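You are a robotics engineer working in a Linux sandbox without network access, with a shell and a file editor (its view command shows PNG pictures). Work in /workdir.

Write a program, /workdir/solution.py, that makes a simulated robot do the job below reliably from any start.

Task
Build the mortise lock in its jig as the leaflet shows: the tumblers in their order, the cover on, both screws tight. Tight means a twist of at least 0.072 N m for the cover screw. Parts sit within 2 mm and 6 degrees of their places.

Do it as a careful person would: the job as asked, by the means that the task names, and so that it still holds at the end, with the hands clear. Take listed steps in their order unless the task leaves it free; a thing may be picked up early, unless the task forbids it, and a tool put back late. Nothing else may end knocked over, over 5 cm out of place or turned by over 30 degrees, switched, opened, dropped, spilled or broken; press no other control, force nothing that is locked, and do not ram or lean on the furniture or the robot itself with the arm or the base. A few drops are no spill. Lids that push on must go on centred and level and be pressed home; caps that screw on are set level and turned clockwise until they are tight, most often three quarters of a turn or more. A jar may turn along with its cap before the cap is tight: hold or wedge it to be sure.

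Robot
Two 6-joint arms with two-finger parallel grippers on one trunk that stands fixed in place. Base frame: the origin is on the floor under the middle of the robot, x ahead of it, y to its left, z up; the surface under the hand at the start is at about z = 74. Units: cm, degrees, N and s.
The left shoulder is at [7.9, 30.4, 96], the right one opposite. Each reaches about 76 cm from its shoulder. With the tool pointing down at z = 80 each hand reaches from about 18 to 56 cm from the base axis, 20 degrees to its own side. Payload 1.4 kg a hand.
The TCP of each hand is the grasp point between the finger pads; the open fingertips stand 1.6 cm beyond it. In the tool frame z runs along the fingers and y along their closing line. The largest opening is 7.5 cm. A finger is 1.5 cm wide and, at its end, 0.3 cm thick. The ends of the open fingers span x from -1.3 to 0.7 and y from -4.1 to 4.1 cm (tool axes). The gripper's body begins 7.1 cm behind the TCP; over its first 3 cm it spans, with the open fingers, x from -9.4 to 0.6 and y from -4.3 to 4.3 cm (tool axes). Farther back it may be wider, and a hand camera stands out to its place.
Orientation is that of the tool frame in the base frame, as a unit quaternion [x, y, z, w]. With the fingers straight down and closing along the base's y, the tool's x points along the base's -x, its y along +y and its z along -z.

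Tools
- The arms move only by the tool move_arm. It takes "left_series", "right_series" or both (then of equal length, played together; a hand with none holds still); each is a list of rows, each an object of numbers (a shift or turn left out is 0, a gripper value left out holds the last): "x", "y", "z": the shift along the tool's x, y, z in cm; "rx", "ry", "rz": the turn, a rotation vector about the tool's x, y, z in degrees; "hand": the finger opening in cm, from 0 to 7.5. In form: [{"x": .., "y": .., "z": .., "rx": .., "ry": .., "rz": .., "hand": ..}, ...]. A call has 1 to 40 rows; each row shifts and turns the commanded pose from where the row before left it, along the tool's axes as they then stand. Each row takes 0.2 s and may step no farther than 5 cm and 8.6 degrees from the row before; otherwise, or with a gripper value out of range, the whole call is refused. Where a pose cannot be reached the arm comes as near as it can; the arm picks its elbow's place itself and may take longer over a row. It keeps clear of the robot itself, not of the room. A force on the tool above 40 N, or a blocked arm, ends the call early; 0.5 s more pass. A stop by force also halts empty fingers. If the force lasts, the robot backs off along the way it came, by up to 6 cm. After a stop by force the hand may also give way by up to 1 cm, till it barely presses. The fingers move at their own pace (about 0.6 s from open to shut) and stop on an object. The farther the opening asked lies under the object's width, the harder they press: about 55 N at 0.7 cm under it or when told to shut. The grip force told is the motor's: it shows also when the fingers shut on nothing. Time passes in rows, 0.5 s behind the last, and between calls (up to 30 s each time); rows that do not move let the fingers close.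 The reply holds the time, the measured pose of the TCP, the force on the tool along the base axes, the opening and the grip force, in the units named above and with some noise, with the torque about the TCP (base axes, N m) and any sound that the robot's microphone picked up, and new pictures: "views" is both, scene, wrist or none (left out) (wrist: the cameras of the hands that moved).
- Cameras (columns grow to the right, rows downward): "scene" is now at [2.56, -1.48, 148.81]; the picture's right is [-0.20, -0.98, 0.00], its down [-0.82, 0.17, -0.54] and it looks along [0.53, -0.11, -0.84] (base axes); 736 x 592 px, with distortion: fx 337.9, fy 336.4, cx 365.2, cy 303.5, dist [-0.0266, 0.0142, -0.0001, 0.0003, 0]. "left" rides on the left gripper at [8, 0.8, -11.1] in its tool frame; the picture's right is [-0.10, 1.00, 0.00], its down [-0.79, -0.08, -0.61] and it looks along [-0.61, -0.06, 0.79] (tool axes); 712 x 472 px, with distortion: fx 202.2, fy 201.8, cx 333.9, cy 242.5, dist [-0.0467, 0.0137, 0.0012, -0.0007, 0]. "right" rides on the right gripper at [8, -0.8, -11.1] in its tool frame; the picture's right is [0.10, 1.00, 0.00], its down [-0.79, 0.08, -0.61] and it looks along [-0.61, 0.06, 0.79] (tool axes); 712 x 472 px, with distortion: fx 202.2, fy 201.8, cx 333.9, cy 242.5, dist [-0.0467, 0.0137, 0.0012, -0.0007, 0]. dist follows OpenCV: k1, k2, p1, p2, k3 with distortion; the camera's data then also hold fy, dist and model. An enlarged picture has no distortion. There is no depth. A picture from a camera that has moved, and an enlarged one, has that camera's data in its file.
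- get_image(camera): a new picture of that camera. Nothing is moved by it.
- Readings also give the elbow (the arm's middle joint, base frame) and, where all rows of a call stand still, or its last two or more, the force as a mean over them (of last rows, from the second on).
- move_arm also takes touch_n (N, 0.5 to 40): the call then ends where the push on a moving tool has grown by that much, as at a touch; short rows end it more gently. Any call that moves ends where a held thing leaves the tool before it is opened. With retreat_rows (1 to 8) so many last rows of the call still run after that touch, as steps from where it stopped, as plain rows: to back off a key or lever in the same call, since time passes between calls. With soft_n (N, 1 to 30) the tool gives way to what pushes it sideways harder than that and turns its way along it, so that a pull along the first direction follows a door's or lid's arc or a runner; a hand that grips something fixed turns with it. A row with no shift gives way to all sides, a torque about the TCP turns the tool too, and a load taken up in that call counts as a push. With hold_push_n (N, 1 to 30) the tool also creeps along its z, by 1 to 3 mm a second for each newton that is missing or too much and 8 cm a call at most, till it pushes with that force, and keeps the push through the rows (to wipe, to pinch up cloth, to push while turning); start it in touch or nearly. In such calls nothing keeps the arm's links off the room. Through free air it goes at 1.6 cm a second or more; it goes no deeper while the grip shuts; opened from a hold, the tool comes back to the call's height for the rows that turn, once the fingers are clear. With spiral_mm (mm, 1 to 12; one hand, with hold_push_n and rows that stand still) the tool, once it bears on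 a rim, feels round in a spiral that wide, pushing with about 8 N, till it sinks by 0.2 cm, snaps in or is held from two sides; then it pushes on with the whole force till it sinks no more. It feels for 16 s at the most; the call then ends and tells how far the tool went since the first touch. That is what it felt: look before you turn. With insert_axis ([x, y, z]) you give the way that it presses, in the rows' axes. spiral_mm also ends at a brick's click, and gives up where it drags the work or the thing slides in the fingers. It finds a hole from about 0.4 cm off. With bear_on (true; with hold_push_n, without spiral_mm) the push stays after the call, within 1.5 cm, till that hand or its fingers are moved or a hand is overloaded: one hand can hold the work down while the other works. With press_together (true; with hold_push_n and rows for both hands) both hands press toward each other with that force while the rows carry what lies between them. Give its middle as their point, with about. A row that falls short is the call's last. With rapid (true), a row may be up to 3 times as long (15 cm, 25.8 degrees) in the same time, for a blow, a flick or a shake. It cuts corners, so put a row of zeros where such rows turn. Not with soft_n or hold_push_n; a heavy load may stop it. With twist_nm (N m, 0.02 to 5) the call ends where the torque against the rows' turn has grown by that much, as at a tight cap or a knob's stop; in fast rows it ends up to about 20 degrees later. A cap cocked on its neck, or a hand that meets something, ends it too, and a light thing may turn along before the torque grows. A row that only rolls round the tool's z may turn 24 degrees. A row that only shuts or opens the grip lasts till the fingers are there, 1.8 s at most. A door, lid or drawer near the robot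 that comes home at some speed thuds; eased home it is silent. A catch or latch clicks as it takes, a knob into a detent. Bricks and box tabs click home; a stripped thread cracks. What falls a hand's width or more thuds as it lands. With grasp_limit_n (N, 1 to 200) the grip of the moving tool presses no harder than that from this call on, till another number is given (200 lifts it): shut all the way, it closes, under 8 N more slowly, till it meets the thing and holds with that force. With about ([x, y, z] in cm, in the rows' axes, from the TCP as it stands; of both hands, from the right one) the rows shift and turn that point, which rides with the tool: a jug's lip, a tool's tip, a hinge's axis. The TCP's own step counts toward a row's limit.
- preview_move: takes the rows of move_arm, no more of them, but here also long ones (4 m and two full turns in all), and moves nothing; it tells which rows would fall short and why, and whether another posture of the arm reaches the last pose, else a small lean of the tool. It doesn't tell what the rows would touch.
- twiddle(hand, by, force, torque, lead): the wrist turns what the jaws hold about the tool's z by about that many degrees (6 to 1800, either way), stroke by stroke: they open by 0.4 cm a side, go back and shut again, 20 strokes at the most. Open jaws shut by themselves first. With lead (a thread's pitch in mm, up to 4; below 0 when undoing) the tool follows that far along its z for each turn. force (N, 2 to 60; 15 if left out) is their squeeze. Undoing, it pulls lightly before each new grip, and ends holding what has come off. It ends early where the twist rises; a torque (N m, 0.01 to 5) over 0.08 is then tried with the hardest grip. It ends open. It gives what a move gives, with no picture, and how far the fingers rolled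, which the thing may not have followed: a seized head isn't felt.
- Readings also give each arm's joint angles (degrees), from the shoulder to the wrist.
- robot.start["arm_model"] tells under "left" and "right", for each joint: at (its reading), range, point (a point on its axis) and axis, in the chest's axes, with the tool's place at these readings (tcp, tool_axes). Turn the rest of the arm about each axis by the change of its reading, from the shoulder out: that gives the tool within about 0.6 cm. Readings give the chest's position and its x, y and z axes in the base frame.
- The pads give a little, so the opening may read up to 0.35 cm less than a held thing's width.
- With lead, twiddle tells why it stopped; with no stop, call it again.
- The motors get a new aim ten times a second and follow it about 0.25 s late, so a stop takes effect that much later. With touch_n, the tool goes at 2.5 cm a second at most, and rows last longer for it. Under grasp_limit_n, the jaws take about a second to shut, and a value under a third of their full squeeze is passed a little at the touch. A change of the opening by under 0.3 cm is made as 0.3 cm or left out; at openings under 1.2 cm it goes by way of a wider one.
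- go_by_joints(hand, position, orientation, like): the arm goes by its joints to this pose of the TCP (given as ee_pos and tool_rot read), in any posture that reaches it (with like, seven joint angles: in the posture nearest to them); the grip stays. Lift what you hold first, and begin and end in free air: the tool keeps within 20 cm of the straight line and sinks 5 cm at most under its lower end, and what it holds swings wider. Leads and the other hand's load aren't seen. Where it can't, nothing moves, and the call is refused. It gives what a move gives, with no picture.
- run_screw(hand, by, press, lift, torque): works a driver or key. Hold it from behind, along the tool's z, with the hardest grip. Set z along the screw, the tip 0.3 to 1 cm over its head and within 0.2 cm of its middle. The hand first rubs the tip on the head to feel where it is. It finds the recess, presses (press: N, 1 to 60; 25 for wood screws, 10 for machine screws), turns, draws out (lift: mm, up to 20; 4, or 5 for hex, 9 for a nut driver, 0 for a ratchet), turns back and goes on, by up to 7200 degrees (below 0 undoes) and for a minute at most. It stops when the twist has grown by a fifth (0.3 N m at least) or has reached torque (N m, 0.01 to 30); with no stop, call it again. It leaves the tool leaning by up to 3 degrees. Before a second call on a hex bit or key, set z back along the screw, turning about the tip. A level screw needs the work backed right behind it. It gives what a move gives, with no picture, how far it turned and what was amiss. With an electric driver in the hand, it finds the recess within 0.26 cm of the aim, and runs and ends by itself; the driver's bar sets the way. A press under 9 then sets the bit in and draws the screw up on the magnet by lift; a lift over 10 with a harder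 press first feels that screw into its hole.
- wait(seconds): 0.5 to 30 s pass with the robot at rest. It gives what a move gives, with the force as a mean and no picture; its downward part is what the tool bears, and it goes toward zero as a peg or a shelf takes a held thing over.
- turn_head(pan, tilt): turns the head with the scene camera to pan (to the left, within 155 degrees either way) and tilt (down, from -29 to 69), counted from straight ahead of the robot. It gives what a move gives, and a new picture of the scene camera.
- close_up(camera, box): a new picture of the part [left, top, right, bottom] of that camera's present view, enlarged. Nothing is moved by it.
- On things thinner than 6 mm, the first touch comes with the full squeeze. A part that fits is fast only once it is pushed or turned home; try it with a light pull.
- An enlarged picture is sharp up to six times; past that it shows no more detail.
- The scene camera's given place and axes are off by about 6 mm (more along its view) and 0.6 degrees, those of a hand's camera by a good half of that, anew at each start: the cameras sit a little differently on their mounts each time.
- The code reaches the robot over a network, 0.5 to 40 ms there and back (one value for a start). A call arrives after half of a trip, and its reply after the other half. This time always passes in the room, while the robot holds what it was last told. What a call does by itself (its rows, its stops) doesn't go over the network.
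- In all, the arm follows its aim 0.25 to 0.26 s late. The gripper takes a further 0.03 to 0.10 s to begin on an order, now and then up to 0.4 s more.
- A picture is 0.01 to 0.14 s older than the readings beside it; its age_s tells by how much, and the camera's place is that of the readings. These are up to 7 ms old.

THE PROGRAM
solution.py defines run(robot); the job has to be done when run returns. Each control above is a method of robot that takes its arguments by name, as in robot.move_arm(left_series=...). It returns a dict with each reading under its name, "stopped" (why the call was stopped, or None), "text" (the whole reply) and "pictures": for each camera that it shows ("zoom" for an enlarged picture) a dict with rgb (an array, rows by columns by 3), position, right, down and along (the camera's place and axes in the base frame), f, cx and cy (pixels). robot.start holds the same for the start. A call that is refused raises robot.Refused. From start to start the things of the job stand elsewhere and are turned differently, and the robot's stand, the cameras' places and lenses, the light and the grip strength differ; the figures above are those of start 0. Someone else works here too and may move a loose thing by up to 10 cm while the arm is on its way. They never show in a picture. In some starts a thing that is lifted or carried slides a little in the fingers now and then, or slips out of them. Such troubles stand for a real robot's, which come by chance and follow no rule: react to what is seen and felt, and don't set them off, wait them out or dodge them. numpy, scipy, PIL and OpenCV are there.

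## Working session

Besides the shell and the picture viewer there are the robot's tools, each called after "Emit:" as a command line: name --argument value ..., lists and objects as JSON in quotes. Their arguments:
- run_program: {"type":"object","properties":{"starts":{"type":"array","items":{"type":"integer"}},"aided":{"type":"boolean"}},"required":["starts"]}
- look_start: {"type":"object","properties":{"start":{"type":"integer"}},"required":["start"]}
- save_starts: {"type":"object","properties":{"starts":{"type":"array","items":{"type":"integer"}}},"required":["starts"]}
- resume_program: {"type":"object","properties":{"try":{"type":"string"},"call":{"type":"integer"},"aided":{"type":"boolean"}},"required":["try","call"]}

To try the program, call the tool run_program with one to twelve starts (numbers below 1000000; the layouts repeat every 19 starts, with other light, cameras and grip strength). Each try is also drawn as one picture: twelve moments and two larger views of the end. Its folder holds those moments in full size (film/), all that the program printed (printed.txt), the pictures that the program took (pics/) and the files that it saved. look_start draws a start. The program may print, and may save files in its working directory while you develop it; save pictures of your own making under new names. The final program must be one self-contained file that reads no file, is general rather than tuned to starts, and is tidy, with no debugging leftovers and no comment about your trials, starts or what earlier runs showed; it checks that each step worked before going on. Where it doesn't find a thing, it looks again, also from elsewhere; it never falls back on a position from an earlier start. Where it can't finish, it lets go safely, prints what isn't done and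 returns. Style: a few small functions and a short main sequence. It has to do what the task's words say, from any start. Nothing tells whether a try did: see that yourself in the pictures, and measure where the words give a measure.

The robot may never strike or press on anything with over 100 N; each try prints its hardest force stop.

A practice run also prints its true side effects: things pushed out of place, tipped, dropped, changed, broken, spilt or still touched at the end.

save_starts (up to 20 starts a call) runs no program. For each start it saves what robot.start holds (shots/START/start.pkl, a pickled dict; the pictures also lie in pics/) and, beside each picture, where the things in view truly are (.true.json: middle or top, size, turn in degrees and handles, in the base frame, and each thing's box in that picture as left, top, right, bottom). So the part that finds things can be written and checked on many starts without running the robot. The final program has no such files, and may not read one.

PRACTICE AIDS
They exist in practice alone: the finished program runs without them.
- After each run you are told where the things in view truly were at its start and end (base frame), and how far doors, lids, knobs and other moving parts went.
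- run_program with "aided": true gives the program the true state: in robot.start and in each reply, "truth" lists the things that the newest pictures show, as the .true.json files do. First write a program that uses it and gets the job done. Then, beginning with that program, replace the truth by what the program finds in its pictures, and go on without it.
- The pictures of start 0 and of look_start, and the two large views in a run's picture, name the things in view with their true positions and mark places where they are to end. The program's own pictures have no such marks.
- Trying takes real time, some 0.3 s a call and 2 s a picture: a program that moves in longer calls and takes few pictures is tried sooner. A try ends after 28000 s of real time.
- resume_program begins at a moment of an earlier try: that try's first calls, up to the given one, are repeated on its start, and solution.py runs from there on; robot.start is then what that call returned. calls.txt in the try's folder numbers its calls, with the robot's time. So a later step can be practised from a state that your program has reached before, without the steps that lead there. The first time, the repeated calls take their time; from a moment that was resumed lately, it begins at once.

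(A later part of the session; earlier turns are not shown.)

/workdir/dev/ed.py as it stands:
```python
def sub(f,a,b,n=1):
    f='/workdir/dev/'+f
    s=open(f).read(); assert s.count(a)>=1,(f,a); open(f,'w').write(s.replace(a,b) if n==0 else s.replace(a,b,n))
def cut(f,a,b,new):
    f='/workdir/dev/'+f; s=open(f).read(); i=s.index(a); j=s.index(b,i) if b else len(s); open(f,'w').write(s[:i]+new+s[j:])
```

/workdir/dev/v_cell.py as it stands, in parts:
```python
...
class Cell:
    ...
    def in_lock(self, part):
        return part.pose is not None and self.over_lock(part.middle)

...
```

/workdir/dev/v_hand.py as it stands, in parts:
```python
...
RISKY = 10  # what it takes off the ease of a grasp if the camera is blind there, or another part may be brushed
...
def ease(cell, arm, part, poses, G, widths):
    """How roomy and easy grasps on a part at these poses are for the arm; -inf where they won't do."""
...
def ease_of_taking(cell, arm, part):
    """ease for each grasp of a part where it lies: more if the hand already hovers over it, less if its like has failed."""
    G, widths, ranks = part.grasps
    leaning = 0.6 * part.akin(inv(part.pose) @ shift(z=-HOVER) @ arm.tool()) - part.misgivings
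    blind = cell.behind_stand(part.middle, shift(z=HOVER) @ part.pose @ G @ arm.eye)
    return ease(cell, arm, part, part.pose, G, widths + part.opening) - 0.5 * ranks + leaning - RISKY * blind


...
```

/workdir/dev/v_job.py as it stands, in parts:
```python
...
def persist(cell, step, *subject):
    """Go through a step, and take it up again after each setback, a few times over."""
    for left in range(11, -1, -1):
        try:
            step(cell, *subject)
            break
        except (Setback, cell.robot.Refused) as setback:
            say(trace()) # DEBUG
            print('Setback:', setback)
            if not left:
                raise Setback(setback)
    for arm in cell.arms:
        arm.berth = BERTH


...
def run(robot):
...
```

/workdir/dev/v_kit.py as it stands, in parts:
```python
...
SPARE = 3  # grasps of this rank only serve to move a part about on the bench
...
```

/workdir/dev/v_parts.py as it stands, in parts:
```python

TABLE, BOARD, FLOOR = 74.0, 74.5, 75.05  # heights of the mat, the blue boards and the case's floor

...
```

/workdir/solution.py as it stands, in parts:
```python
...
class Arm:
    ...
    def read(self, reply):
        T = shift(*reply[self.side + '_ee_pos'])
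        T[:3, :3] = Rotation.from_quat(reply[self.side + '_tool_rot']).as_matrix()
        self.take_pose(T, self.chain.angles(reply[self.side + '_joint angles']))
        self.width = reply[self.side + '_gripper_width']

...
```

```bash
cd /workdir/dev; cat > /tmp/e1.py <<'E'
from ed import *
sub('v_hand.py','''    return ease(cell, arm, part, part.pose, G, widths + part.opening) - 0.5 * ranks + leaning - RISKY * blind''',
'''    deep = (ranks < SPARE) & (part in cell.tumblers and cell.in_lock(part))  # these reach down to the tumbler under it
    return ease(cell, arm, part, part.pose, G, widths + part.opening) - 0.5 * ranks + leaning - RISKY * (blind | deep)''')
E
PYTHONPATH=$PYTHONPATH:. python3 /tmp/e1.py; cat m; cat v_geom.py v_case.py v_chain.py
```

```text
#!/bin/bash
cd /workdir/dev; python3 mk.py v_geom v_case v_parts v_chain v_arm v_scene v_kit v_cell v_hand v_drive v_job "$@"
from functools import cached_property
from itertools import product

import cv2
import numpy as np
from numpy.linalg import inv
from scipy.optimize import least_squares
from scipy.spatial import ConvexHull
from scipy.spatial.transform import Rotation


# ---------------------------------------------------------------- poses (4 x 4 matrices, cm and degrees)

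def shift(x=0.0, y=0.0, z=0.0):
    T = np.eye(4)
    T[:3, 3] = x, y, z
    return T


def turn(x=0.0, y=0.0, z=0.0):
    T = np.eye(4)
    T[:3, :3] = cv2.Rodrigues(np.radians([x, y, z]).astype(float))[0]
    return T


def apply(T, points):
    return np.asarray(points, float) @ T[:3, :3].T + T[:3, 3]


def carry(T, balls):
    """Balls (x, y, z, radius) under each of a stack of poses."""
    points = balls[..., :3] @ T[..., :3, :3].swapaxes(-1, -2) + T[..., None, :3, 3]
    return np.concatenate([points, np.broadcast_to(balls[..., 3:4], (*points.shape[:-1], 1))], -1)


def rotvec(T):
    return Rotation.from_matrix(T[..., :3, :3]).as_rotvec(degrees=True)


def standing_on(base):
    """A turn that makes this direction point down."""
    return turn(y=np.degrees(np.arccos(-base[2].clip(-1, 1)))) @ turn(z=-np.degrees(np.arctan2(base[1], base[0])))


def as_pose(six):
    return shift(*six[:3]) @ turn(*six[3:])


def as_six(T):
    return np.concatenate([T[..., :3, 3], rotvec(T)], -1)


def yaw_of(T):
    return np.degrees(np.arctan2(T[1, 0] - T[0, 1], T[0, 0] + T[1, 1]))


def wrap(angle):
    return (angle + 180) % 360 - 180


def norm(v):
    return float(np.linalg.norm(v))


# ---------------------------------------------------------------- shapes made of convex pieces

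def box(x0, x1, y0, y1, z0, z1):
    return np.array([(x, y, z) for x in (x0, x1) for y in (y0, y1) for z in (z0, z1)], float)


def lathe(x, y, *rings, sides=24):
    """Upright round body through rings given as (radius, z)."""
    a = np.arange(sides) * 2 * np.pi / sides
    return np.vstack([np.c_[x + r * np.cos(a), y + r * np.sin(a), np.full(sides, z)] for r, z in rings])


def disc(x, y, r, z0, z1, sides=24):
    return lathe(x, y, (r, z0), (r, z1), sides=sides)


def rod(*rings, sides=16):
    """Round body along x through rings given as (radius, x)."""
    return lathe(0, 0, *rings, sides=sides)[:, [2, 0, 1]]


def plate(outline, z0, z1):
    return np.array([(x, y, z) for x, y in outline for z in (z0, z1)], float)


def hull(points):
    """Face planes of a convex piece, and its edges with the normals to either side."""
    h = ConvexHull(points)
    ends, normals = [], []
    for i, (corners, others) in enumerate(zip(h.simplices, h.neighbors)):
        for k, j in enumerate(others):
            if i < j and h.equations[i, :3] @ h.equations[j, :3] < 0.9999:
                ends.append(np.delete(corners, k))
                normals.append((h.equations[i, :3], h.equations[j, :3]))
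    return np.unique(h.equations.round(6), axis=0), np.array(ends), np.array(normals)


def ray_span(planes, points, eye):
    """The stretch of each sight line, from the point (0) to the eye (1), that lies inside a convex piece."""
    height = points @ planes[:, :3].T + planes[:, 3]
    slope = planes[:, :3] @ eye + planes[:, 3] - height
    t = -height / np.where(np.abs(slope) < 1e-9, 1e-9, slope)
    return np.where(slope < 0, t, 0).max(1).clip(0), np.where(slope >= 0, t, 1).min(1).clip(None, 1)


class Shape:
    """A rigid thing. Each piece is a cloud of corner points, or a tuple of such a cloud and the holes in it.

    colours names each piece's colour; the last name also goes for the remaining pieces.
    """

    def __init__(self, *pieces, colours='grey'):
        self.colours = (colours.split() + colours.split()[-1:] * len(pieces))[:len(pieces)]
        self.pieces, self.clouds = [], []
        corners, ends, normals, hollow = [], [], [], []
        for piece in pieces:
            clouds = piece if isinstance(piece, tuple) else (piece,)
            self.clouds.append(clouds)
            self.pieces.append([])
            for k, cloud in enumerate(clouds):
                planes, e, n = hull(cloud)
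                self.pieces[-1].append(planes)
                ends.append(e + sum(map(len, corners)))
                normals.append(n)
                hollow += [k > 0] * len(e)
                corners.append(cloud)
        self.corners, self.ends, self.normals = np.vstack(corners), np.vstack(ends), np.vstack(normals)
        self.hollow = np.array(hollow)
        self.crease = (self.normals[:, 0] * self.normals[:, 1]).sum(1) < 0.85
        self.points = np.insert(self.corners, 3, 0, 1)  # the corners as balls without size
        self.middle = (self.corners.min(0) + self.corners.max(0)) / 2
        self.radius = np.linalg.norm(self.corners - self.middle, axis=1).max()

    @cached_property
    def inside(self):
        """Points strewn through the shape."""
        points = np.random.default_rng(0).uniform(self.corners.min(0), self.corners.max(0), (400, 3))
        return points[self.gaps(points, 1) < 0.05]

    @cached_property
    def skin(self):
        """Points along the shape's edges."""
        return np.vstack([np.linspace(a, b, int(norm(b - a) / 0.3) + 2) for a, b in self.corners[self.ends]])

    @cached_property
    def bases(self):
        """The directions that may point down when the shape has come to rest: its -z, then those after a tumble."""
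        solids, faces = [clouds[0] for clouds in self.clouds], hull(self.corners)[0]
        centre = np.average([cloud.mean(0) for cloud in solids], 0, [ConvexHull(cloud).volume for cloud in solids])
        heights = -(faces[:, :3] @ centre + faces[:, 3])
        stable = ((centre + heights[:, None] * faces[:, :3]) @ faces[:, :3].T + faces[:, 3]).max(1) < 0.002
        bases = [(0, 0, -1)]
        for k in np.argsort(heights):
            if stable[k] and heights[k] < 2.6 * heights.min() and (np.array(bases) @ faces[k, :3]).max() < 0.8:
                bases.append(faces[k, :3])
        return np.array(bases, float)

    def hides(self, points, eye, slack=0.03):
        """Which points (in the shape's frame) the shape hides from the eye; the eye's own housing does not count."""
        hidden = np.zeros(len(points), bool)
        sight = eye - points
        reach = np.linalg.norm(sight, axis=1)
        sight /= reach[:, None]
        for (body, *holes), (cloud, *_) in zip(self.pieces, self.clouds):
            middle = cloud.mean(0)
            near = np.linalg.norm(np.cross(middle - points, sight), axis=1) < np.linalg.norm(cloud - middle, axis=1).max()
            i = np.flatnonzero(near & ~hidden)
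            if len(i):
                a, b = ray_span(body, points[i], eye)
                inside = (b - a).clip(0) * (b < 1)
                for hole in holes:
                    c, d = ray_span(hole, points[i], eye)
                    inside -= (np.minimum(b, d) - np.maximum(a, c)).clip(0)
                hidden[i] = (inside * reach[i] > 0.001) & (b * reach[i] > slack)
        return hidden

    def gaps(self, points, reach):
        """At least how far points (in the shape's frame) are from the shape, up to reach; negative inside it."""
        gap = np.full(len(points), float(reach))
        near = np.flatnonzero(np.linalg.norm(points - self.middle, axis=1) < self.radius + reach)
        for (planes, *_), (cloud, *_) in zip(self.pieces, self.clouds):
            i = near[((points[near] > cloud.min(0) - reach) & (points[near] < cloud.max(0) + reach)).all(1)]
            gap[i] = np.minimum(gap[i], (points[i] @ planes[:, :3].T + planes[:, 3]).max(1))
        return gap

    def depth(self, points):
        """How deep in the shape the deepest of some points (in its frame) lies; negative outside it and in its holes."""
        def beyond(planes):
            return (points @ planes[:, :3].T + planes[:, 3]).max(1)
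        return max(np.min([-beyond(body), *map(beyond, holes)], 0).max() for body, *holes in self.pieces)

    def samples(self, eye, spacing):
        """Places on the edges that face the eye: corner numbers and the fraction between them."""
        a, b = self.corners[self.ends[:, 0]], self.corners[self.ends[:, 1]]
        facing = np.einsum('ekj,ej->ek', self.normals, eye - a) > 0
        shown = np.where(self.hollow, self.crease, (facing[:, 0] != facing[:, 1]) | self.crease & facing[:, 0])
        total = np.r_[0, np.cumsum(np.linalg.norm(b - a, axis=1) * shown)]
        along = np.arange(spacing / 2, total[-1], spacing)
        e = np.searchsorted(total, along) - 1
        return self.ends[e], ((along - total[e]) / (total[e + 1] - total[e]))[:, None]

    def edges(self, eye, spacing):
        """Visible edge points and their directions."""
        ends, t = self.samples(eye, spacing)
        a, b = self.corners[ends[:, 0]], self.corners[ends[:, 1]]
        points = a + t * (b - a)
        seen = ~self.hides(points, eye)
        return points[seen], ((b - a) / np.linalg.norm(b - a, axis=1)[:, None])[seen]


def clearance(items, balls, reach=3.0):
    """For each set of balls (x, y, z, radius), its least gap to the placed shapes, up to reach."""
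    flat = balls.reshape(-1, 4)
    gap = np.full(len(flat), reach)
    for (shape, T), chosen in product(items, (flat[:, 3] < 0.5, flat[:, 3] >= 0.5)):
        radii = flat[chosen, 3]
        gap[chosen] = np.minimum(gap[chosen], shape.gaps(apply(inv(T), flat[chosen, :3]), reach + radii.max(initial=0)) - radii)
    return gap.reshape(balls.shape[:-1]).min(-1)


def rests_on(items, shape, T):
    """Whether a placed shape about touches one of the others, and reaches into none."""
    return -0.7 < max(max(other.depth(apply(inv(U) @ T, np.vstack([shape.skin, shape.inside]))),
                           shape.depth(apply(inv(T) @ U, other.skin))) for other, U in items) < 0.3


# ---------------------------------------------------------------- pictures and edge fitting

# log(red / green) and log(blue / green) of the colours on the bench
HUES = dict(mat=(-0.49, -0.25), blue=(-0.4, 0.47), grey=(0, 0), green=(-1.0, -0.62), red=(0.9, -0.1), gold=(0.15, -0.6))


class View:
    """An undistorted picture with its camera's pose."""

    def __init__(self, picture, pose=None):
        self.rgb = np.ascontiguousarray(picture['rgb'])
        self.f, self.centre = picture['f'], np.array([picture['cx'], picture['cy']])
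        self.size = np.array(self.rgb.shape[1::-1])
        self.pose = camera_pose(picture) if pose is None else pose

    @cached_property
    def smooth(self):
        return cv2.GaussianBlur(np.sqrt(self.rgb.astype(np.float32) + 12) * 16, (0, 0), 0.9)

    @cached_property
    def colours(self):
        """A mask for each colour's name. Glare passes for gold too, and grey takes in all from black to white."""
        rgb = cv2.GaussianBlur(self.rgb, (0, 0), 0.8)
        log, light = np.log(rgb + np.float32(8)), rgb.max(2)
        u, v = log[..., 0] - log[..., 1], log[..., 2] - log[..., 1]
        nearest = np.argmin([(u - a) ** 2 + (v - b) ** 2 for a, b in HUES.values()], 0)
        masks = {name: nearest == k for k, name in enumerate(HUES)}
        grey = masks['grey'] | (light < 28) & (nearest < 2)
        return dict(masks, grey=grey, black=grey & (light < 85), dark=grey & (light < 150), steel=grey & (light > 70),
                    white=grey & (light > 130), gold=masks['gold'] | grey & (light > 200) & (v < -0.12), ground=nearest < 2)

    def pixels(self, points):
        v = apply(inv(self.pose), points)
        return v[..., :2] / np.maximum(v[..., 2:], 0.1) * self.f + self.centre

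    def sight(self, pixels):
        flat = (np.asarray(pixels, float) - self.centre) / self.f
        return np.concatenate([flat, np.ones_like(flat[..., :1])], -1) @ self.pose[:3, :3].T

    def on_level(self, pixels, z):
        ray = self.sight(pixels)
        return self.pose[:3, 3] + ray * (z - self.pose[2, 3]) / ray[..., 2:]

    def holds(self, pixels, margin=3):
        return ((pixels > margin) & (pixels < self.size - 1 - margin)).all(-1)

    def scale(self, point):
        """Pixels per cm at a point."""
        return self.f / max(apply(inv(self.pose), point)[2], 1.0)

    def steps(self, pixels, normals, reach):
        """Strength of the colour step at each whole offset along the normals."""
        offsets = np.arange(-reach - 1, reach + 2)
        line = pixels[:, None] + offsets[None, :, None] * normals[:, None]
        across = normals[:, None, ::-1] * [1, -1]
        profile = sum(cv2.remap(self.smooth, (line + k * across).astype(np.float32), None, cv2.INTER_LINEAR,
                                borderMode=cv2.BORDER_REPLICATE) for k in (-2, 0, 2)) / 3
        return np.linalg.norm(profile[:, 2:] - profile[:, :-2], axis=2) / 2


def camera_pose(picture):
    T = shift(*picture['position'])
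    T[:3, :3] = Rotation.from_matrix(np.c_[picture['right'], picture['down'], picture['along']]).as_matrix()
    return T


def image_normals(view, points, directions):
    pixels = view.pixels(points)
    tangent = view.pixels(points + 0.01 * directions) - pixels
    return pixels, tangent[:, ::-1] * [1, -1] / (np.linalg.norm(tangent, axis=1)[:, None] + 1e-9)


def edge_candidates(view, pixels, normals, reach, keep=5):
    """Offsets and strengths of the clearest picture edges across each model edge point."""
    step = view.steps(pixels, normals, reach)
    left, mid, right = step[:, :-2], step[:, 1:-1], step[:, 2:]
    offset = np.arange(1 - reach, reach) + (0.5 * (right - left) / np.maximum(2 * mid - left - right, 1e-6)).clip(-1, 1)
    strength = ((mid >= left) & (mid > right)) * mid ** 2 / (mid ** 2 + 25) * mid ** 0.25 / 2
    best = np.argsort(-strength, axis=1)[:, :keep]
    return np.take_along_axis(offset, best, 1), np.take_along_axis(strength, best, 1)


def shown(view, points, blockers):
    """Which points the view shows past the blockers."""
    seen = view.holds(view.pixels(points))
    for shape, T in blockers:
        seen[seen] = ~shape.hides(apply(inv(T), points[seen]), apply(inv(T), view.pose[:3, 3]))
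    return seen


def visible_edges(view, items, blockers=(), spacing=5):
    """Edge points and directions (base frame) of placed shapes that the view shows past the blockers."""
    points, directions = [], []
    for shape, T in items:
        P, D = shape.edges(apply(inv(T), view.pose[:3, 3]), spacing / view.scale(apply(T, shape.middle)))
        P, D = apply(T, P), D @ T[:3, :3].T
        seen = shown(view, P, [(other, U) for other, U in [*items, *blockers] if other is not shape or U is not T])
        points.append(P[seen])
        directions.append(D[seen])
    return np.vstack(points), np.vstack(directions)


def moved(M, items):
    return [(shape, M @ T) for shape, T in items]


def edge_field(view, shrink):
    """Direction of the picture's edges, as doubled angles weighted by a saturating strength."""
    small = cv2.resize(view.smooth, None, fx=1 / shrink, fy=1 / shrink, interpolation=cv2.INTER_AREA)
    gx, gy = cv2.Sobel(small, -1, 1, 0) / 8, cv2.Sobel(small, -1, 0, 1) / 8
    xx, yy, xy = (gx * gx).sum(2), (gy * gy).sum(2), (gx * gy).sum(2)
    return cv2.GaussianBlur(np.dstack([xx - yy, 2 * xy]) / (xx + yy + 30)[..., None], (0, 0), 0.8)


def doubled(normals):
    return np.c_[normals[:, 0] ** 2 - normals[:, 1] ** 2, 2 * normals[:, 0] * normals[:, 1]]


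def slide(field, shrink, pixels, weights, r):
    """The weighted sum of a shrunk field's channels at some pixels, for each of their shifts by up to r of its cells."""
    spots = np.round((pixels + 0.5) / shrink - 0.5).astype(int)
    low = spots.min(0)
    width, height = spots.max(0) - low + 1
    stamp = np.zeros((height, width, field.shape[2]), np.float32)
    np.add.at(stamp, (spots[:, 1] - low[1], spots[:, 0] - low[0]), weights)
    area = cv2.warpAffine(field, np.c_[np.eye(2), r - low], (width + 2 * r, height + 2 * r), flags=cv2.INTER_NEAREST)
    return cv2.matchTemplate(area, stamp, cv2.TM_CCORR)


def search(view, items, reach, blockers=(), rolls=(0,), zooms=(1,)):
    """A rigid shift (base frame) that lays placed shapes onto the picture, within reach cm across the view."""
    P, D = visible_edges(view, items, blockers, 4)
    if len(P) < 12:
        return np.eye(4)
    middle, eye = P.mean(0), view.pose[:3, 3]
    scale, sight = view.scale(middle), (middle - eye) / norm(middle - eye)
    shrink = int(np.clip(round(scale / 22), 2, 4))
    field, r, found = edge_field(view, shrink), int(reach * scale / shrink) + 1, []
    for roll, zoom in product(rolls, zooms):
        M = shift(*(eye + (middle - eye) / zoom)) @ turn(*(sight * roll)) @ shift(*-middle)
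        pixels, normals = image_normals(view, apply(M, P), D @ M[:3, :3].T)
        _, score, _, at = cv2.minMaxLoc(slide(field, shrink, pixels, doubled(normals), r))
        found.append((score, shift(*view.pose[:3, :2] @ (np.array(at) - r) * shrink / scale / zoom) @ M))
    return max(found, key=lambda f: f[0])[1]


def fit(views, items, frame, slack, spread=4.0, blockers=(), expected=None):
    """Move placed shapes as one until their edges lie on the pictures' edges, starting about spread pixels off.

    slack is how far (three shifts, three turns, along the axes of frame) they may be from where they are
    expected. Returns the move (base frame) and how well their edges are found (0 to 1).
    """
    M, stiffness = np.eye(4), np.diag(1 / np.square(slack))
    expected = frame if expected is None else expected
    for wide, narrow in (spread, spread / 2), (spread / 2, 1.2), (1.5, 1.0):
        F, J, offset, strength = M @ frame, [], [], []
        for view in views:
            P, D = visible_edges(view, moved(M, items), blockers)
            if len(P):
                pixels, normals = image_normals(view, P, D)
                G = np.stack([((view.pixels(P + axis * 1e-3) - pixels) * normals).sum(1) * 1e3 for axis in F[:3, :3].T], 1)
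                J.append(np.c_[G, np.radians(np.cross(apply(inv(F), P), G))])
                o, s = edge_candidates(view, pixels, normals, int(2.5 * wide + 3))
                offset.append(o)
                strength.append(s)
        if sum(map(len, J)) < 12:
            return M, 0.0
        J, offset, strength, x = np.vstack(J), np.vstack(offset), np.vstack(strength), np.zeros(6)
        pull = stiffness @ as_six(inv(expected) @ F)
        for sigma in np.geomspace(wide, narrow, 14):
            like = strength * np.exp(-0.5 * ((offset - (J @ x)[:, None]) / sigma) ** 2)
            total = like.sum(1)
            w = total / (total + 0.35) / (1 + sigma) ** 2
            A = J.T @ (J * w[:, None]) + stiffness
            x = np.linalg.solve(A, J.T @ (w * (like * offset).sum(1) / (total + 1e-9)) - pull)
        M = F @ as_pose(x) @ inv(frame)
    return M, float(np.mean(total / (total + 0.1)))


def locate(views, items, frame, slack, blockers, reach, turns=(np.eye(4),), spread=5, **scope):
    """Like fit, but tried also from the best matches within reach cm, for each of some turns about the frame's origin."""
    turns = [shift(*frame[:3, 3]) @ rotation @ shift(*-frame[:3, 3]) for rotation in turns]
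    starts = [search(views[0], moved(M, items), reach, blockers, **scope) @ M for M in turns]
    if norm((starts[0] @ frame - frame)[:3, 3]) * views[0].scale(frame[:3, 3]) > spread:
        starts.insert(0, np.eye(4))
    if len(views) > 1:
        sight = (frame - views[0].pose)[:3, 3]
        starts += [shift(*sight * depth / norm(sight)) @ starts[-1] for depth in (-reach, reach)]
    fits = [fit(views, moved(M, items), M @ frame, slack, spread, blockers, frame) for M in starts]
    k = np.argmax([quality + 0.02 * (k == 0) for k, (_, quality) in enumerate(fits)])
    return fits[k][0] @ starts[k], fits[k][1]


# ---------------------------------------------------------------- the lock
# The lock's frame lies in the middle of the case's floor: x to the back wall, y to the latch end, z up.

def rounded(x0, x1, y0, y1, r):
    middles = (x1 - r, y1 - r), (x0 + r, y1 - r), (x0 + r, y0 + r), (x1 - r, y0 + r)
    return [(x + r * np.cos(a), y + r * np.sin(a))
            for k, (x, y) in enumerate(middles) for a in np.linspace(k, k + 1, 4) * np.pi / 2]


def pocket(x, y, a, b, wall):
    return box(x - a - wall, x + a + wall, y - b - wall, y + b + wall, 0, 0.4), box(x - a, x + a, y - b, y + b, 0, 0.4)


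def pin(x, y, r, height):
    return lathe(x, y, (r, 0), (r, height - 0.7 * r), (0.62 * r, height), sides=16)


SCREW_HOLES = (-3.8, 7.9), (3.8, -7.9)
CASE = Shape(
    box(-5.2, 4.9, -8.8, 8.8, -0.25, 0), box(4.65, 4.9, -8.8, 8.8, 0, 1.6),
    box(-4.9, 4.9, 8.55, 8.8, 0, 1.6), box(-4.9, 4.9, -8.8, -8.55, 0, 1.6),
    *[box(-4.9, -4.65, a, b, 0, 1.6) for a, b in ((-8.8, -6.35), (-2.85, 4.55), (7.05, 8.8))],
    *[box(-5.2, -4.9, a, b, -0.25, 1.83) for a, b in ((-11.8, -6.35), (-2.85, 4.55), (7.05, 11.8))],
    pocket(-2.7, 2.2, 1.45, 0.95, 0.2), pocket(-1.2, -7.4, 1.05, 0.55, 0.17),
    (disc(1, 1.6, 1.2, 0, 0.25), disc(1, 1.6, 0.86, 0, 0.25)),
    *[box(0.2, 1.15, y - 0.3, y + 0.3, 0, 0.7) for y in (5.1, 6.5)],
    *[box(2.2, 4.2, y - 0.15, y + 0.15, 0, 0.35) for y in (5.0, 6.6)],
    *[(disc(x, y, 0.55, 0, 1.62), disc(x, y, 0.23, 0.5, 1.62)) for x, y in SCREW_HOLES],
    pin(3.7, 7.8, 0.3, 2.25), pin(2.2, -4.6, 0.3, 2.25), pin(3.4, -1.2, 0.3, 1.6), pin(-2.4, -1, 0.3, 1.6),
    *[pin(x, y, 0.145, 0.75) for x, y in ((-2.95, -2.2), (-1.85, -2.2), (2.85, 0.8), (3.95, 0.8))])
JIG = Shape(
    plate(rounded(-6.2, 6.2, -13.2, 13.2, 0.5), -1.05, -0.27),
    *[disc(x, y, 0.38, -0.27, -0.07, 8) for x in (-2.5, 5) for y in (-11.8, 11.8)], box(4.97, 5.77, -9.67, 9.67, -0.27, 0.5),
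    *[box(-4, 5.77, s * 8.88, s * 9.67, -0.27, 0.5) for s in (-1, 1)],
    *[box(-6.02, -5.27, s * 8, s * 11.6, -0.27, 0.53) for s in (-1, 1)], colours='grey ' * 5 + 'blue')


# ---------------------------------------------------------------- kinematics

DOWN = turn(y=180)


def tool_pose(point, yaw, tilt):
    """The tool with a level closing line, its camera behind it as it heads along yaw, its tip tilted forward."""
    return shift(*point) @ turn(z=yaw) @ turn(y=-tilt) @ DOWN


class Chain:
    """An arm's six joints. Every method takes stacks of joint angles or poses as well."""

    def __init__(self, model, chest):
        limits, points, axes = (np.delete(np.array(model[key], float), 2, 0) for key in ('range', 'point', 'axis'))
        self.sense = np.where([1, 0, 0, 0, 1, 1], np.sign(axes[0, 2]), 1)
        self.at = self.angles(model['at'])
        self.low, self.high = np.r_[-110, limits[1:, 0] + [5, 28, 5, 5, 5]], np.r_[110, limits[1:, 1] - 5]
        self.points, self.axes = points + chest, axes * (self.sense / np.linalg.norm(axes, axis=1))[:, None]
        self.tool = shift(*(np.array(model['tcp']) + chest))
        self.tool[:3, :3] = Rotation.from_matrix(np.array(model['tool_axes']).T).as_matrix()
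        self.twists = np.zeros((6, 4, 4))
        self.twists[:, :3, :3] = np.cross(np.eye(3), self.axes[:, None])
        self.twists[:, :3, 3] = np.cross(self.points, self.axes)

    def angles(self, reading):
        """Joint readings, counted the same way round on both arms."""
        middle = np.array([0, 0, 0, 0, 90, 0])
        return middle + self.sense * (np.delete(reading, 2) - middle)

    def links(self, q):
        a = np.radians(q - self.at)[..., None, None]
        M = np.eye(4) + np.sin(a) * self.twists + (1 - np.cos(a)) * (self.twists @ self.twists)
        for i in range(1, 6):
            M[..., i, :, :] = M[..., i - 1, :, :] @ M[..., i, :, :]
        return M

    def pose(self, q):
        return self.links(q)[..., 5, :, :] @ self.tool

    def joints(self, q):
        """The tool's pose, and each joint's axis and a point on it."""
        M = self.links(q)
        axes, points = ((M[..., :3, :3] @ v[..., None])[..., 0] for v in (self.axes, self.points))
        return M[..., 5, :, :] @ self.tool, axes, points + M[..., :3, 3]

    def torques(self, q):
        """Roughly what the arm's own weight puts on each joint, in N m."""
        T, axes, p = self.joints(q)
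        hand = (T @ [-3.5, 0, -11, 1])[..., None, :3]
        middles = np.concatenate([p[..., :1, :], (p[..., 1:4, :] + p[..., 2:5, :]) / 2, p[..., 5:, :], hand], -2)
        masses = np.triu(np.tile([0, 1.4, 1.0, 0.45, 0.4, 0.75], (6, 1)))
        levers = masses @ middles - masses.sum(1)[:, None] * p
        return (axes * np.cross(levers, [0, 0, -0.0981])).sum(-1)

    def solve(self, T, q=None, spare=0):
        """Joint angles (near q, if given) that give the pose, using up spare degrees of their margins; else NaN."""
        if q is None:
            away = (T @ [-4.4, 0, -16.6, 1])[..., :2] - self.points[0, :2]
            heading = np.degrees(np.arctan2(away[..., 1], away[..., 0]))
            roll = wrap(heading - np.degrees(np.arctan2(-T[..., 0, 1], T[..., 1, 1])))
            q = np.stack(np.broadcast_arrays(heading, 35.0, 95.0, 40.0, 90.0, roll), -1)
        weight = np.array([1, 1, 1, 0.35, 0.35, 0.35])
        for _ in range(24):
            U, axes, points = self.joints(q)
            miss = np.concatenate([(T - U)[..., :3, 3], rotvec(T @ inv(U))], -1) * weight
            if np.abs(miss).max() < 0.001:
                break
            J = np.concatenate([np.radians(np.cross(axes, U[..., None, :3, 3] - points)), axes], -1) * weight
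            step = np.linalg.solve(J @ J.swapaxes(-1, -2) + 1e-4 * np.eye(6), J @ miss[..., None])[..., 0]
            q = np.clip(q + step / np.maximum(1, np.abs(step).max(-1, keepdims=True) / 25), self.low - spare, self.high + spare)
        return np.where(np.abs(miss).max(-1, keepdims=True) < 0.01, q, np.nan)
```

```bash
cd /workdir/dev; cat v_scene.py
```

```text
# ---------------------------------------------------------------- finding things

BENCH = 14, 102, -80, 66  # the stretch of x and y that the head searches
FLAT = 1, 1, 0.3, 3, 3, 10  # how loosely a thing that lies on the bench is fitted
SURE, LIKELY = 1.4, 1.0  # scores of a find


def overhead(views, x0, x1, y0, y1, scale=14):
    """Views from one spot, redrawn as one picture that looks straight down on a stretch of the table."""
    eye = views[0].pose[:3, 3]
    size = int((y1 - y0) * scale), int((x1 - x0) * scale)
    rgb, f, centre = np.zeros((*size[::-1], 3), np.uint8), scale * (eye[2] - TABLE), scale * np.array([y1 - eye[1], x1 - eye[0]])
    pose = shift(*eye) @ turn(z=90) @ DOWN
    for view in views:
        H = lens_matrix(view.f, view.centre) @ (inv(view.pose) @ pose)[:3, :3] @ inv(lens_matrix(f, centre))
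        layer = cv2.warpPerspective(cv2.cvtColor(view.rgb, cv2.COLOR_RGB2RGBA), H, size, flags=cv2.INTER_LINEAR | cv2.WARP_INVERSE_MAP)
        inside, layer = layer[..., 3] == 255, layer[..., :3]
        shared = inside & rgb.any(2)
        rgb[inside] = (layer[inside] * (rgb[shared].sum() + 1.0) / (layer[shared].sum() + 1.0)).clip(0, 255)
    return View(dict(rgb=rgb, f=f, cx=centre[0], cy=centre[1]), pose)


def lens_matrix(f, centre):
    return np.array([[f, 0, centre[0]], [0, f, centre[1]], [0, 0, 1]])


def survey(robot):
    """The whole bench as the head sees it, put together from enlarged pictures."""
    lens = robot.turn_head(pan=-7, tilt=60)['pictures']['scene']
    size = np.array(lens['rgb'].shape[1::-1])
    tile = (size / 3.85).astype(int)
    columns = np.linspace(0, size[0] - tile[0], 4)
    rows = (lens['cy'] - 0.38 * lens['f'] + (tile[1] - 8) * np.arange(-1, 2)).clip(0)
    corners = [*product(columns[1:3], rows[:1]), *[(x, y) for y in rows[1:] for x in columns[[1, 2, 0, 3]]]]
    pictures = [robot.close_up(camera='scene', box=[int(v) for v in np.r_[c, c + tile]])['pictures']['zoom'] for c in corners]
    return overhead([View(p) for p in pictures], *BENCH)


def paint(view, shape, T, origin=(0, 0), size=None):
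    """A patch of the view in which each piece of a placed shape bears its number from 1, its holes 255."""
    labels = np.zeros(tuple(view.size if size is None else size)[::-1], np.uint8)
    for k, clouds in sorted(enumerate(shape.clouds), key=lambda piece: (piece[1][0] @ T[2, :3]).max()):
        for hole, cloud in enumerate(clouds):
            outline = cv2.convexHull(np.round((view.pixels(apply(T, cloud)) - origin) * 8).clip(-1e6, 1e6).astype(np.int32))
            cv2.fillConvexPoly(labels, outline, 255 if hole else k + 1, shift=3)
    return labels


def stencil(view, shape, T, shrink):
    """Where each of a placed shape's colours should show, and the ground around it, as weights over a patch."""
    pixels, rim = view.pixels(apply(T, shape.corners)), int(0.3 * view.scale(T[:3, 3])) + 1
    origin = (pixels.min(0).clip(-view.size) - rim) // shrink * shrink
    size = ((pixels.max(0).clip(0, 2 * view.size) + rim - origin) // shrink + 1).clip(1).astype(int)
    labels = paint(view, shape, T, origin, size * shrink)
    areas = {name: np.isin(labels, [k + 1 for k, c in enumerate(shape.colours) if c == name]) for name in set(shape.colours)}
    total = sum(np.sqrt(area.sum()) for area in areas.values())
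    weights = {name: area / (np.sqrt(area.sum()) * total + 1e-6) for name, area in areas.items()}
    ring = (cv2.dilate(labels, np.ones((2 * rim + 1,) * 2)) > 0) & (labels == 0)
    weights['ground'] = 0.7 * ring / (ring.sum() + 1)
    return origin // shrink, {name: shrunk(w, shrink) * shrink ** 2 for name, w in weights.items()}


def shrunk(image, shrink):
    return cv2.resize(image.astype(np.float32), None, fx=1 / shrink, fy=1 / shrink, interpolation=cv2.INTER_AREA)


def colour_match(view, masks, shape, T, reach=0.0, shrink=1):
    """The best level shift, within reach cm, of a placed shape over the (shrunk) masks of a view, and its score."""
    origin, weights = stencil(view, shape, T, shrink)
    r, total = int(reach * view.scale(T[:3, 3]) / shrink), -0.7
    for name, w in weights.items():
        patch = cv2.warpAffine(masks[name], np.c_[np.eye(2), r - origin], np.add(w.shape[::-1], 2 * r), flags=cv2.INTER_NEAREST)
        total = total + cv2.matchTemplate(patch, w, cv2.TM_CCORR)
    _, score, _, at = cv2.minMaxLoc(total)
    middle = apply(T, shape.middle)
    return score, shift(*view.on_level(view.pixels(middle) + (np.array(at) - r) * shrink, middle[2]) - middle) @ T


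def turned(attitude=np.eye(4), most=180, step=12):
    return [turn(z=yaw) @ attitude for yaw in range(-most, most, step)]


def lying(shape, attitude, x, y, level):
    """The pose of a shape that rests on a level in that attitude, with its middle at x, y."""
    points = apply(attitude, np.vstack([shape.corners, shape.middle]))
    return shift(x - points[-1, 0], y - points[-1, 1], level - points[:-1, 2].min()) @ attitude


def scan(top, masks, shape, attitudes, level, count=6):
    """The likeliest poses of a shape in an overhead view, by its colours alone."""
    shrink = int(np.clip(shape.radius / 1.2, 2, 7))
    masks = {name: shrunk(masks[name], shrink) for name in {*shape.colours, 'ground'}}
    clues = cv2.blur(masks[shape.colours[0]], (4, 4)) > 0.6
    spots = top.on_level(np.argwhere(clues)[:, ::-1] * shrink, level + shape.middle[2])[:, :2]
    cell = (top.pose[2, 3] - TABLE) / 3
    cells, found = np.round(spots / cell), []
    for key in np.unique(cells, axis=0):
        low, high = (f(spots[(cells == key).all(1)], 0) for f in (np.min, np.max))
        reach = (high - low).max() / 2 + shape.radius * 0.7
        found += [colour_match(top, masks, shape, lying(shape, attitude, *(low + high) / 2, level), reach, shrink)
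                  for attitude in attitudes]
    return [max((colour_match(top, masks, shape, around(shape, T, turn(z=a)), 0.2 + shape.radius / 5, shrink) for a in range(-6, 7, 3)),
                key=lambda f: f[0]) for T in leaders(shape, found, count, 1.5, 30)]


def leaders(shape, found, count, distance, angle):
    """The best few of some scored poses, no two of them alike."""
    best = []
    for _, T in sorted(found, key=lambda f: -f[0]):
        if len(best) < count and not any(alike(shape, T, U, distance, angle) for U in best):
            best.append(T)
    return best


def around(shape, T, rotation):
    """A placed shape's pose after a turn about its middle."""
    middle = apply(T, shape.middle)
    return shift(*middle) @ rotation @ shift(*-middle) @ T


def alike(shape, T, U, distance, angle):
    return norm(apply(T, shape.middle) - apply(U, shape.middle)) < distance and norm(rotvec(inv(T) @ U)) < angle


def on_table(top):
    """The colour masks of an overhead view, without what lies beyond the mat, and the long dark bar of the robot's stand."""
    mat = cv2.morphologyEx(top.colours['mat'].astype(np.uint8), cv2.MORPH_OPEN, np.ones((9, 9)))
    outline = cv2.convexHull(max(cv2.findContours(mat, cv2.RETR_EXTERNAL, cv2.CHAIN_APPROX_SIMPLE)[0], key=cv2.contourArea))
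    stand = cv2.morphologyEx(top.colours['dark'].astype(np.uint8), cv2.MORPH_OPEN, np.ones((1, 701)))
    inside = cv2.erode(cv2.fillConvexPoly(np.zeros_like(mat), outline, 1) * (1 - stand), np.ones((9, 9))) > 0
    return {name: mask & inside for name, mask in top.colours.items()}


def without(top, masks, items, rim=2):
    """The masks with placed shapes counted as ground."""
    covered = np.any([paint(top, shape, T) for shape, T in items] + [masks['ground'] & False], 0)
    covered = cv2.dilate(covered.astype(np.uint8), np.ones((2 * rim + 1,) * 2)) > 0
    return {name: mask | covered if name == 'ground' else mask & ~covered for name, mask in masks.items()}


def detect(top, masks, shape, attitudes, level, slack):
    """Poses of a shape in an overhead view, best first, each with a score up to 2 from its colours and edges."""
    found = []
    for score, T in scan(top, masks, shape, attitudes, level):
        if score > 0.1:
            M, quality = fit([top], [(shape, T)], shift(*apply(T, shape.middle)), slack, 2 + shape.radius / 2)
            found.append((score + quality, M @ T))
    return sorted(found, key=lambda f: -f[0])


def sightings(top, masks, part, level, all_ways, decoys=()):
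    """Like detect, for a part that stands upright or lies in any way; finds at the poses of decoys come later.

    The spring scores low for its gaps, and seen from its end it looks as if it stood, so it has a start where it lies.
    """
    found = [(score + 0.25 * (part.shape is SPRING and k == 0), T)
             for k, base in enumerate(part.bases[:None if all_ways and (part.tumbled or not part.raised) else 1])
             for score, T in detect(top, masks, part.looks, turned(standing_on(base)), level, FLAT)]
    return sorted(found, key=lambda f: 0.3 * sum(alike(part.shape, f[1], T, 1.5, 181) for T in decoys) - f[0])


def white_rests(top, masks):
    """The white rails, rings and blocks that parts are stored on, as placed shapes. A screw's glint is shorter and less even."""
    white, rests = cv2.morphologyEx(masks['white'].astype(np.uint8), cv2.MORPH_OPEN, np.ones((3, 3))), []
    light = cv2.GaussianBlur(top.rgb, (0, 0), 0.8).max(2)
    for outline in cv2.findContours(white, cv2.RETR_EXTERNAL, cv2.CHAIN_APPROX_SIMPLE)[0]:
        frame, shades = cv2.minAreaRect(outline), light[cv2.drawContours(np.zeros_like(white), [outline], 0, 1, -1) > 0]
        if (shades > 0.92 * np.percentile(shades, 95)).sum() + 2 * max(frame[1]) > 90:
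            rests.append((Shape(plate(top.on_level(cv2.boxPoints(frame), BOARD + 0.7)[:, :2], BOARD, BOARD + 1.1)), np.eye(4)))
    return rests


def brush(view, point, radius):
    """A round kernel of this radius in cm, for the surroundings of a point."""
    return cv2.getStructuringElement(cv2.MORPH_ELLIPSE, (2 * int(radius * view.scale(point)) + 1,) * 2)


def ribbing(view, kernel):
    """How sharply light and dark take turns within a kernel at each pixel (0 to 0.5), as on coils and threads."""
    light = np.log(cv2.GaussianBlur(view.rgb.max(2).astype(np.float32), (0, 0), 0.7) + 8)
    return (cv2.morphologyEx(light, cv2.MORPH_CLOSE, kernel) - cv2.morphologyEx(light, cv2.MORPH_OPEN, kernel)).clip(0, 0.5)


def own_colour(view, shape, point):
    """What each pixel says for or against a shape by its colours, glints aside. The spring is told by its coils."""
    kernel = brush(view, point, 0.15)
    if shape is SPRING:
        return 1.2 * cv2.morphologyEx(ribbing(view, kernel), cv2.MORPH_OPEN, kernel) - 0.3
    mask = np.any([view.colours[name] for name in {*shape.colours, *['mat'] * (shape is SWITCH)}], 0).astype(np.float32)
    return 0.62 * cv2.morphologyEx(mask, cv2.MORPH_CLOSE, kernel) - 0.6


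class Clues:
    """What views from several sides show of a shape near a point: its colours, and edges that no known thing accounts for."""

    def __init__(self, views, shape, point, known):
        self.shape, self.known, self.fields = shape, known, []
        for view in views:
            shrink = int(np.clip(round(view.scale(point) / 12), 2, 6))
            old = np.zeros(view.rgb.shape[:2], np.float32)
            old[tuple(view.pixels(visible_edges(view, known, (), 2)[0]).astype(int).T[::-1])] = 1
            fresh = (1 - 2.2 * cv2.GaussianBlur(np.float32(shrunk(old, shrink) > 0), (0, 0), 0.9)).clip(0)
            field = np.dstack([edge_field(view, shrink) * fresh[..., None], shrunk(own_colour(view, shape, point), shrink)])
            self.fields.append((view, shrink, field))

    def best(self, T, shifts=np.zeros((1, 3)), hidden=True):
        """The score of the best shift of the shape from a pose, and the pose then. What is hidden is left out, if asked."""
        middle, inside, scores = apply(T, self.shape.middle), apply(T, self.shape.inside), np.zeros(len(shifts))
        for view, shrink, field in self.fields:
            P, D = visible_edges(view, [(self.shape, T)], self.known * hidden, 0.12 * view.scale(middle))
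            if len(P):
                (pixels, normals), inner = image_normals(view, P, D), view.pixels(inside[shown(view, inside, self.known * hidden)])
                weights = np.vstack([np.insert(doubled(normals), 2, 0, 1), np.tile([0, 0, len(P) / (len(inner) + 1)], (len(inner), 1))])
                x, y = np.round((view.pixels(middle + shifts) - view.pixels(middle)).clip(-450, 450) / shrink).astype(int).T
                r = np.abs([x, y]).max()
                scores += slide(field, shrink, np.vstack([pixels, inner]), weights, r)[y + r, x + r] / np.sqrt(len(P)) - np.sqrt(len(P)) / 20
        return scores.max(), shift(*shifts[scores.argmax()]) @ T

    def allow(self, T):
        """Whether the shape would be mostly in sight at a pose, and its colours are there."""
        inside, votes = apply(T, self.shape.inside), []
        for view, shrink, field in self.fields:
            x, y = (view.pixels(inside[shown(view, inside, self.known)]) / shrink).astype(int).clip(0, np.array(field.shape[1::-1]) - 1).T
            votes += list(field[y, x, 2])
        return len(votes) > 0.5 * len(inside) * len(self.fields) and np.mean(votes) > -0.18


def cloud_of_shifts(reach, step, heights):
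    across = np.arange(-reach, reach + step / 2, step)
    return np.array(list(product(across, across, heights)))


def rummage(clues, point, reach):
    """The likeliest poses of a shape that lies anyhow within reach of a point, narrowed down from random ones."""
    shape, rng, attitudes = clues.shape, np.random.default_rng(0), np.tile(np.eye(4), (20000, 1, 1))
    attitudes[:, :3, :3] = Rotation.random(len(attitudes), 0).as_matrix()
    heights = np.ptp(attitudes[:, 2, :3] @ shape.corners.T, axis=1)
    shifts = cloud_of_shifts(reach, 0.15, np.arange(-1.8, 1.9, 0.3))
    found = [clues.best(shift(*point) @ A @ shift(*-shape.middle), shifts, False) for A in attitudes[heights < heights.min() + 1.8][:500]]
    shifts = cloud_of_shifts(0.4, 0.08, np.arange(-0.4, 0.41, 0.08))
    for count, spread in (28, 14), (14, 9), (10, 5):
        found = [clues.best(around(shape, T, turn(*rng.normal(0, spread / shape.radius ** 0.5, 3) * (k > 0))), shifts, count < 12)
                 for T, k in product(leaders(shape, found, count, 0.7, 20), range(12))]
    return leaders(shape, found, 8, 0.7, 20)
```

```bash
cd /workdir/dev; cat mk.py; grep -h "Error\|error(" /workdir/runs/0[5-7]*/log.txt | sed 's/^\[[^]]*\]//' | cut -c1-250 | sort | uniq -c | sort -rn | head; grep -l "Error\|error(" /workdir/runs/0[5-7]*/log.txt; grep -n "DEBUG" v_*.py | cut -c1-120 | grep -v "say(\|mark("
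```

```text
#!/usr/bin/env python3
import sys
open('/workdir/solution.py','w').write(''.join(open('/workdir/dev/%s.py'%n).read() for n in sys.argv[1:]))
compile(open('/workdir/solution.py').read(),'s','exec')
      1  view_of_lock:1175 < view_of_lock:1920 < watch:1520 < spot_in_lock:1375 < spot:1384 < search_for:1408 < shift_part:1788 < fit_part:1808 < persist:1827 < run:1860 TypeError("can't multiply sequence by non-int of type 'numpy.bool'")
/workdir/runs/053_start77/log.txt
v_hand.py:224:    FOUND[:]=found # DEBUG
v_hand.py:230:FOUND=[] # DEBUG
```

```bash
cd /workdir/dev; cat > /tmp/e1.py <<'E'
from ed import *
s=open('v_geom.py').read()
open('v_geom.py','w').write('''"""Builds the mortise lock in its jig.

The head finds the parts by their colours and outlines, and the hand cameras learn each arm's errors from the lock.
Each part is then looked at closely, picked up, lined up over its seat under both hand cameras, pushed home and checked.
Last, the electric driver is taken from its rack, pressed onto each screw till its clutch clicks, and put back.
"""
'''+s)
sub('v_job.py','except (Setback, cell.robot.Refused) as setback:','except (Setback, cell.robot.Refused, ValueError, cv2.error) as setback:')
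E
PYTHONPATH=$PYTHONPATH:. python3 /tmp/e1.py
cat > fin <<'E'
#!/usr/bin/env python3
import re,ast,subprocess,collections
subprocess.run(['./m'],cwd='/workdir/dev')
s=''.join(l for l in open('/workdir/solution.py') if '# DEBUG' not in l)
s=re.sub(r'\n{4,}','\n\n\n',s).rstrip()+'\n'
open('/workdir/solution.py','w').write(s)
t=ast.parse(s)
used=collections.Counter([n.id for n in ast.walk(t) if isinstance(n,ast.Name) and isinstance(n.ctx,ast.Load)]+[n.attr for n in ast.walk(t) if isinstance(n,ast.Attribute) and isinstance(n.ctx,ast.Load)])
defined={n.name for n in ast.walk(t) if isinstance(n,(ast.FunctionDef,ast.ClassDef))}|{n.id for n in ast.walk(t) if isinstance(n,ast.Name) and isinstance(n.ctx,ast.Store)}|{n.attr for n in ast.walk(t) if isinstance(n,ast.Attribute) and isinstance(n.ctx,ast.Store)}|{n.arg for n in ast.walk(t) if isinstance(n,ast.arg)}
print('unused',sorted(n for n in defined if not used[n]))
import builtins
imported={a.asname or a.name for n in ast.walk(t) if isinstance(n,(ast.Import,ast.ImportFrom)) for a in n.names}
print('undefined',sorted({n.id for n in ast.walk(t) if isinstance(n,ast.Name) and isinstance(n.ctx,ast.Load)}-defined-imported-set(dir(builtins))-{h.name for h in ast.walk(t) if isinstance(h,ast.ExceptHandler)}))
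for f in ast.walk(t):
    if isinstance(f,ast.FunctionDef):
        names={n.id for n in ast.walk(f) if isinstance(n,ast.Name) and isinstance(n.ctx,ast.Load)}
        idle=[a.arg for a in f.args.args if a.arg not in names]+[n.id for n in ast.walk(f) if isinstance(n,ast.Name) and isinstance(n.ctx,ast.Store) and n.id not in names and n.id!='_']
        if idle: print('idle',f.name,idle)
print(len(s.split('\n')),'lines; longest',max(map(len,s.split('\n'))))
exec(compile(s,'s','exec'),{})
E
chmod +x fin; ./fin; mkdir -p bak77; cp v_*.py bak77/; cp ../solution.py bak77/final.py
```

```text
unused ['FLOOR', '_', '__init__', 'run']
undefined []
2252 lines; longest 150
```

```bash
cd /workdir/dev; cat > /tmp/e1.py <<'E'
from ed import *
sub('v_parts.py',"TABLE, BOARD, FLOOR = 74.0, 74.5, 75.05  # heights of the mat, the blue boards and the case's floor","TABLE, BOARD = 74.0, 74.5  # heights of the mat and the blue boards")
E
PYTHONPATH=$PYTHONPATH:. python3 /tmp/e1.py; ./fin; cp v_*.py bak77/; cp ../solution.py bak77/final.py; grep -n "FLOOR" dev/*.py *.py 2>/dev/null | head -3
```

```text
unused ['_', '__init__', 'run']
undefined []
2252 lines; longest 150
```

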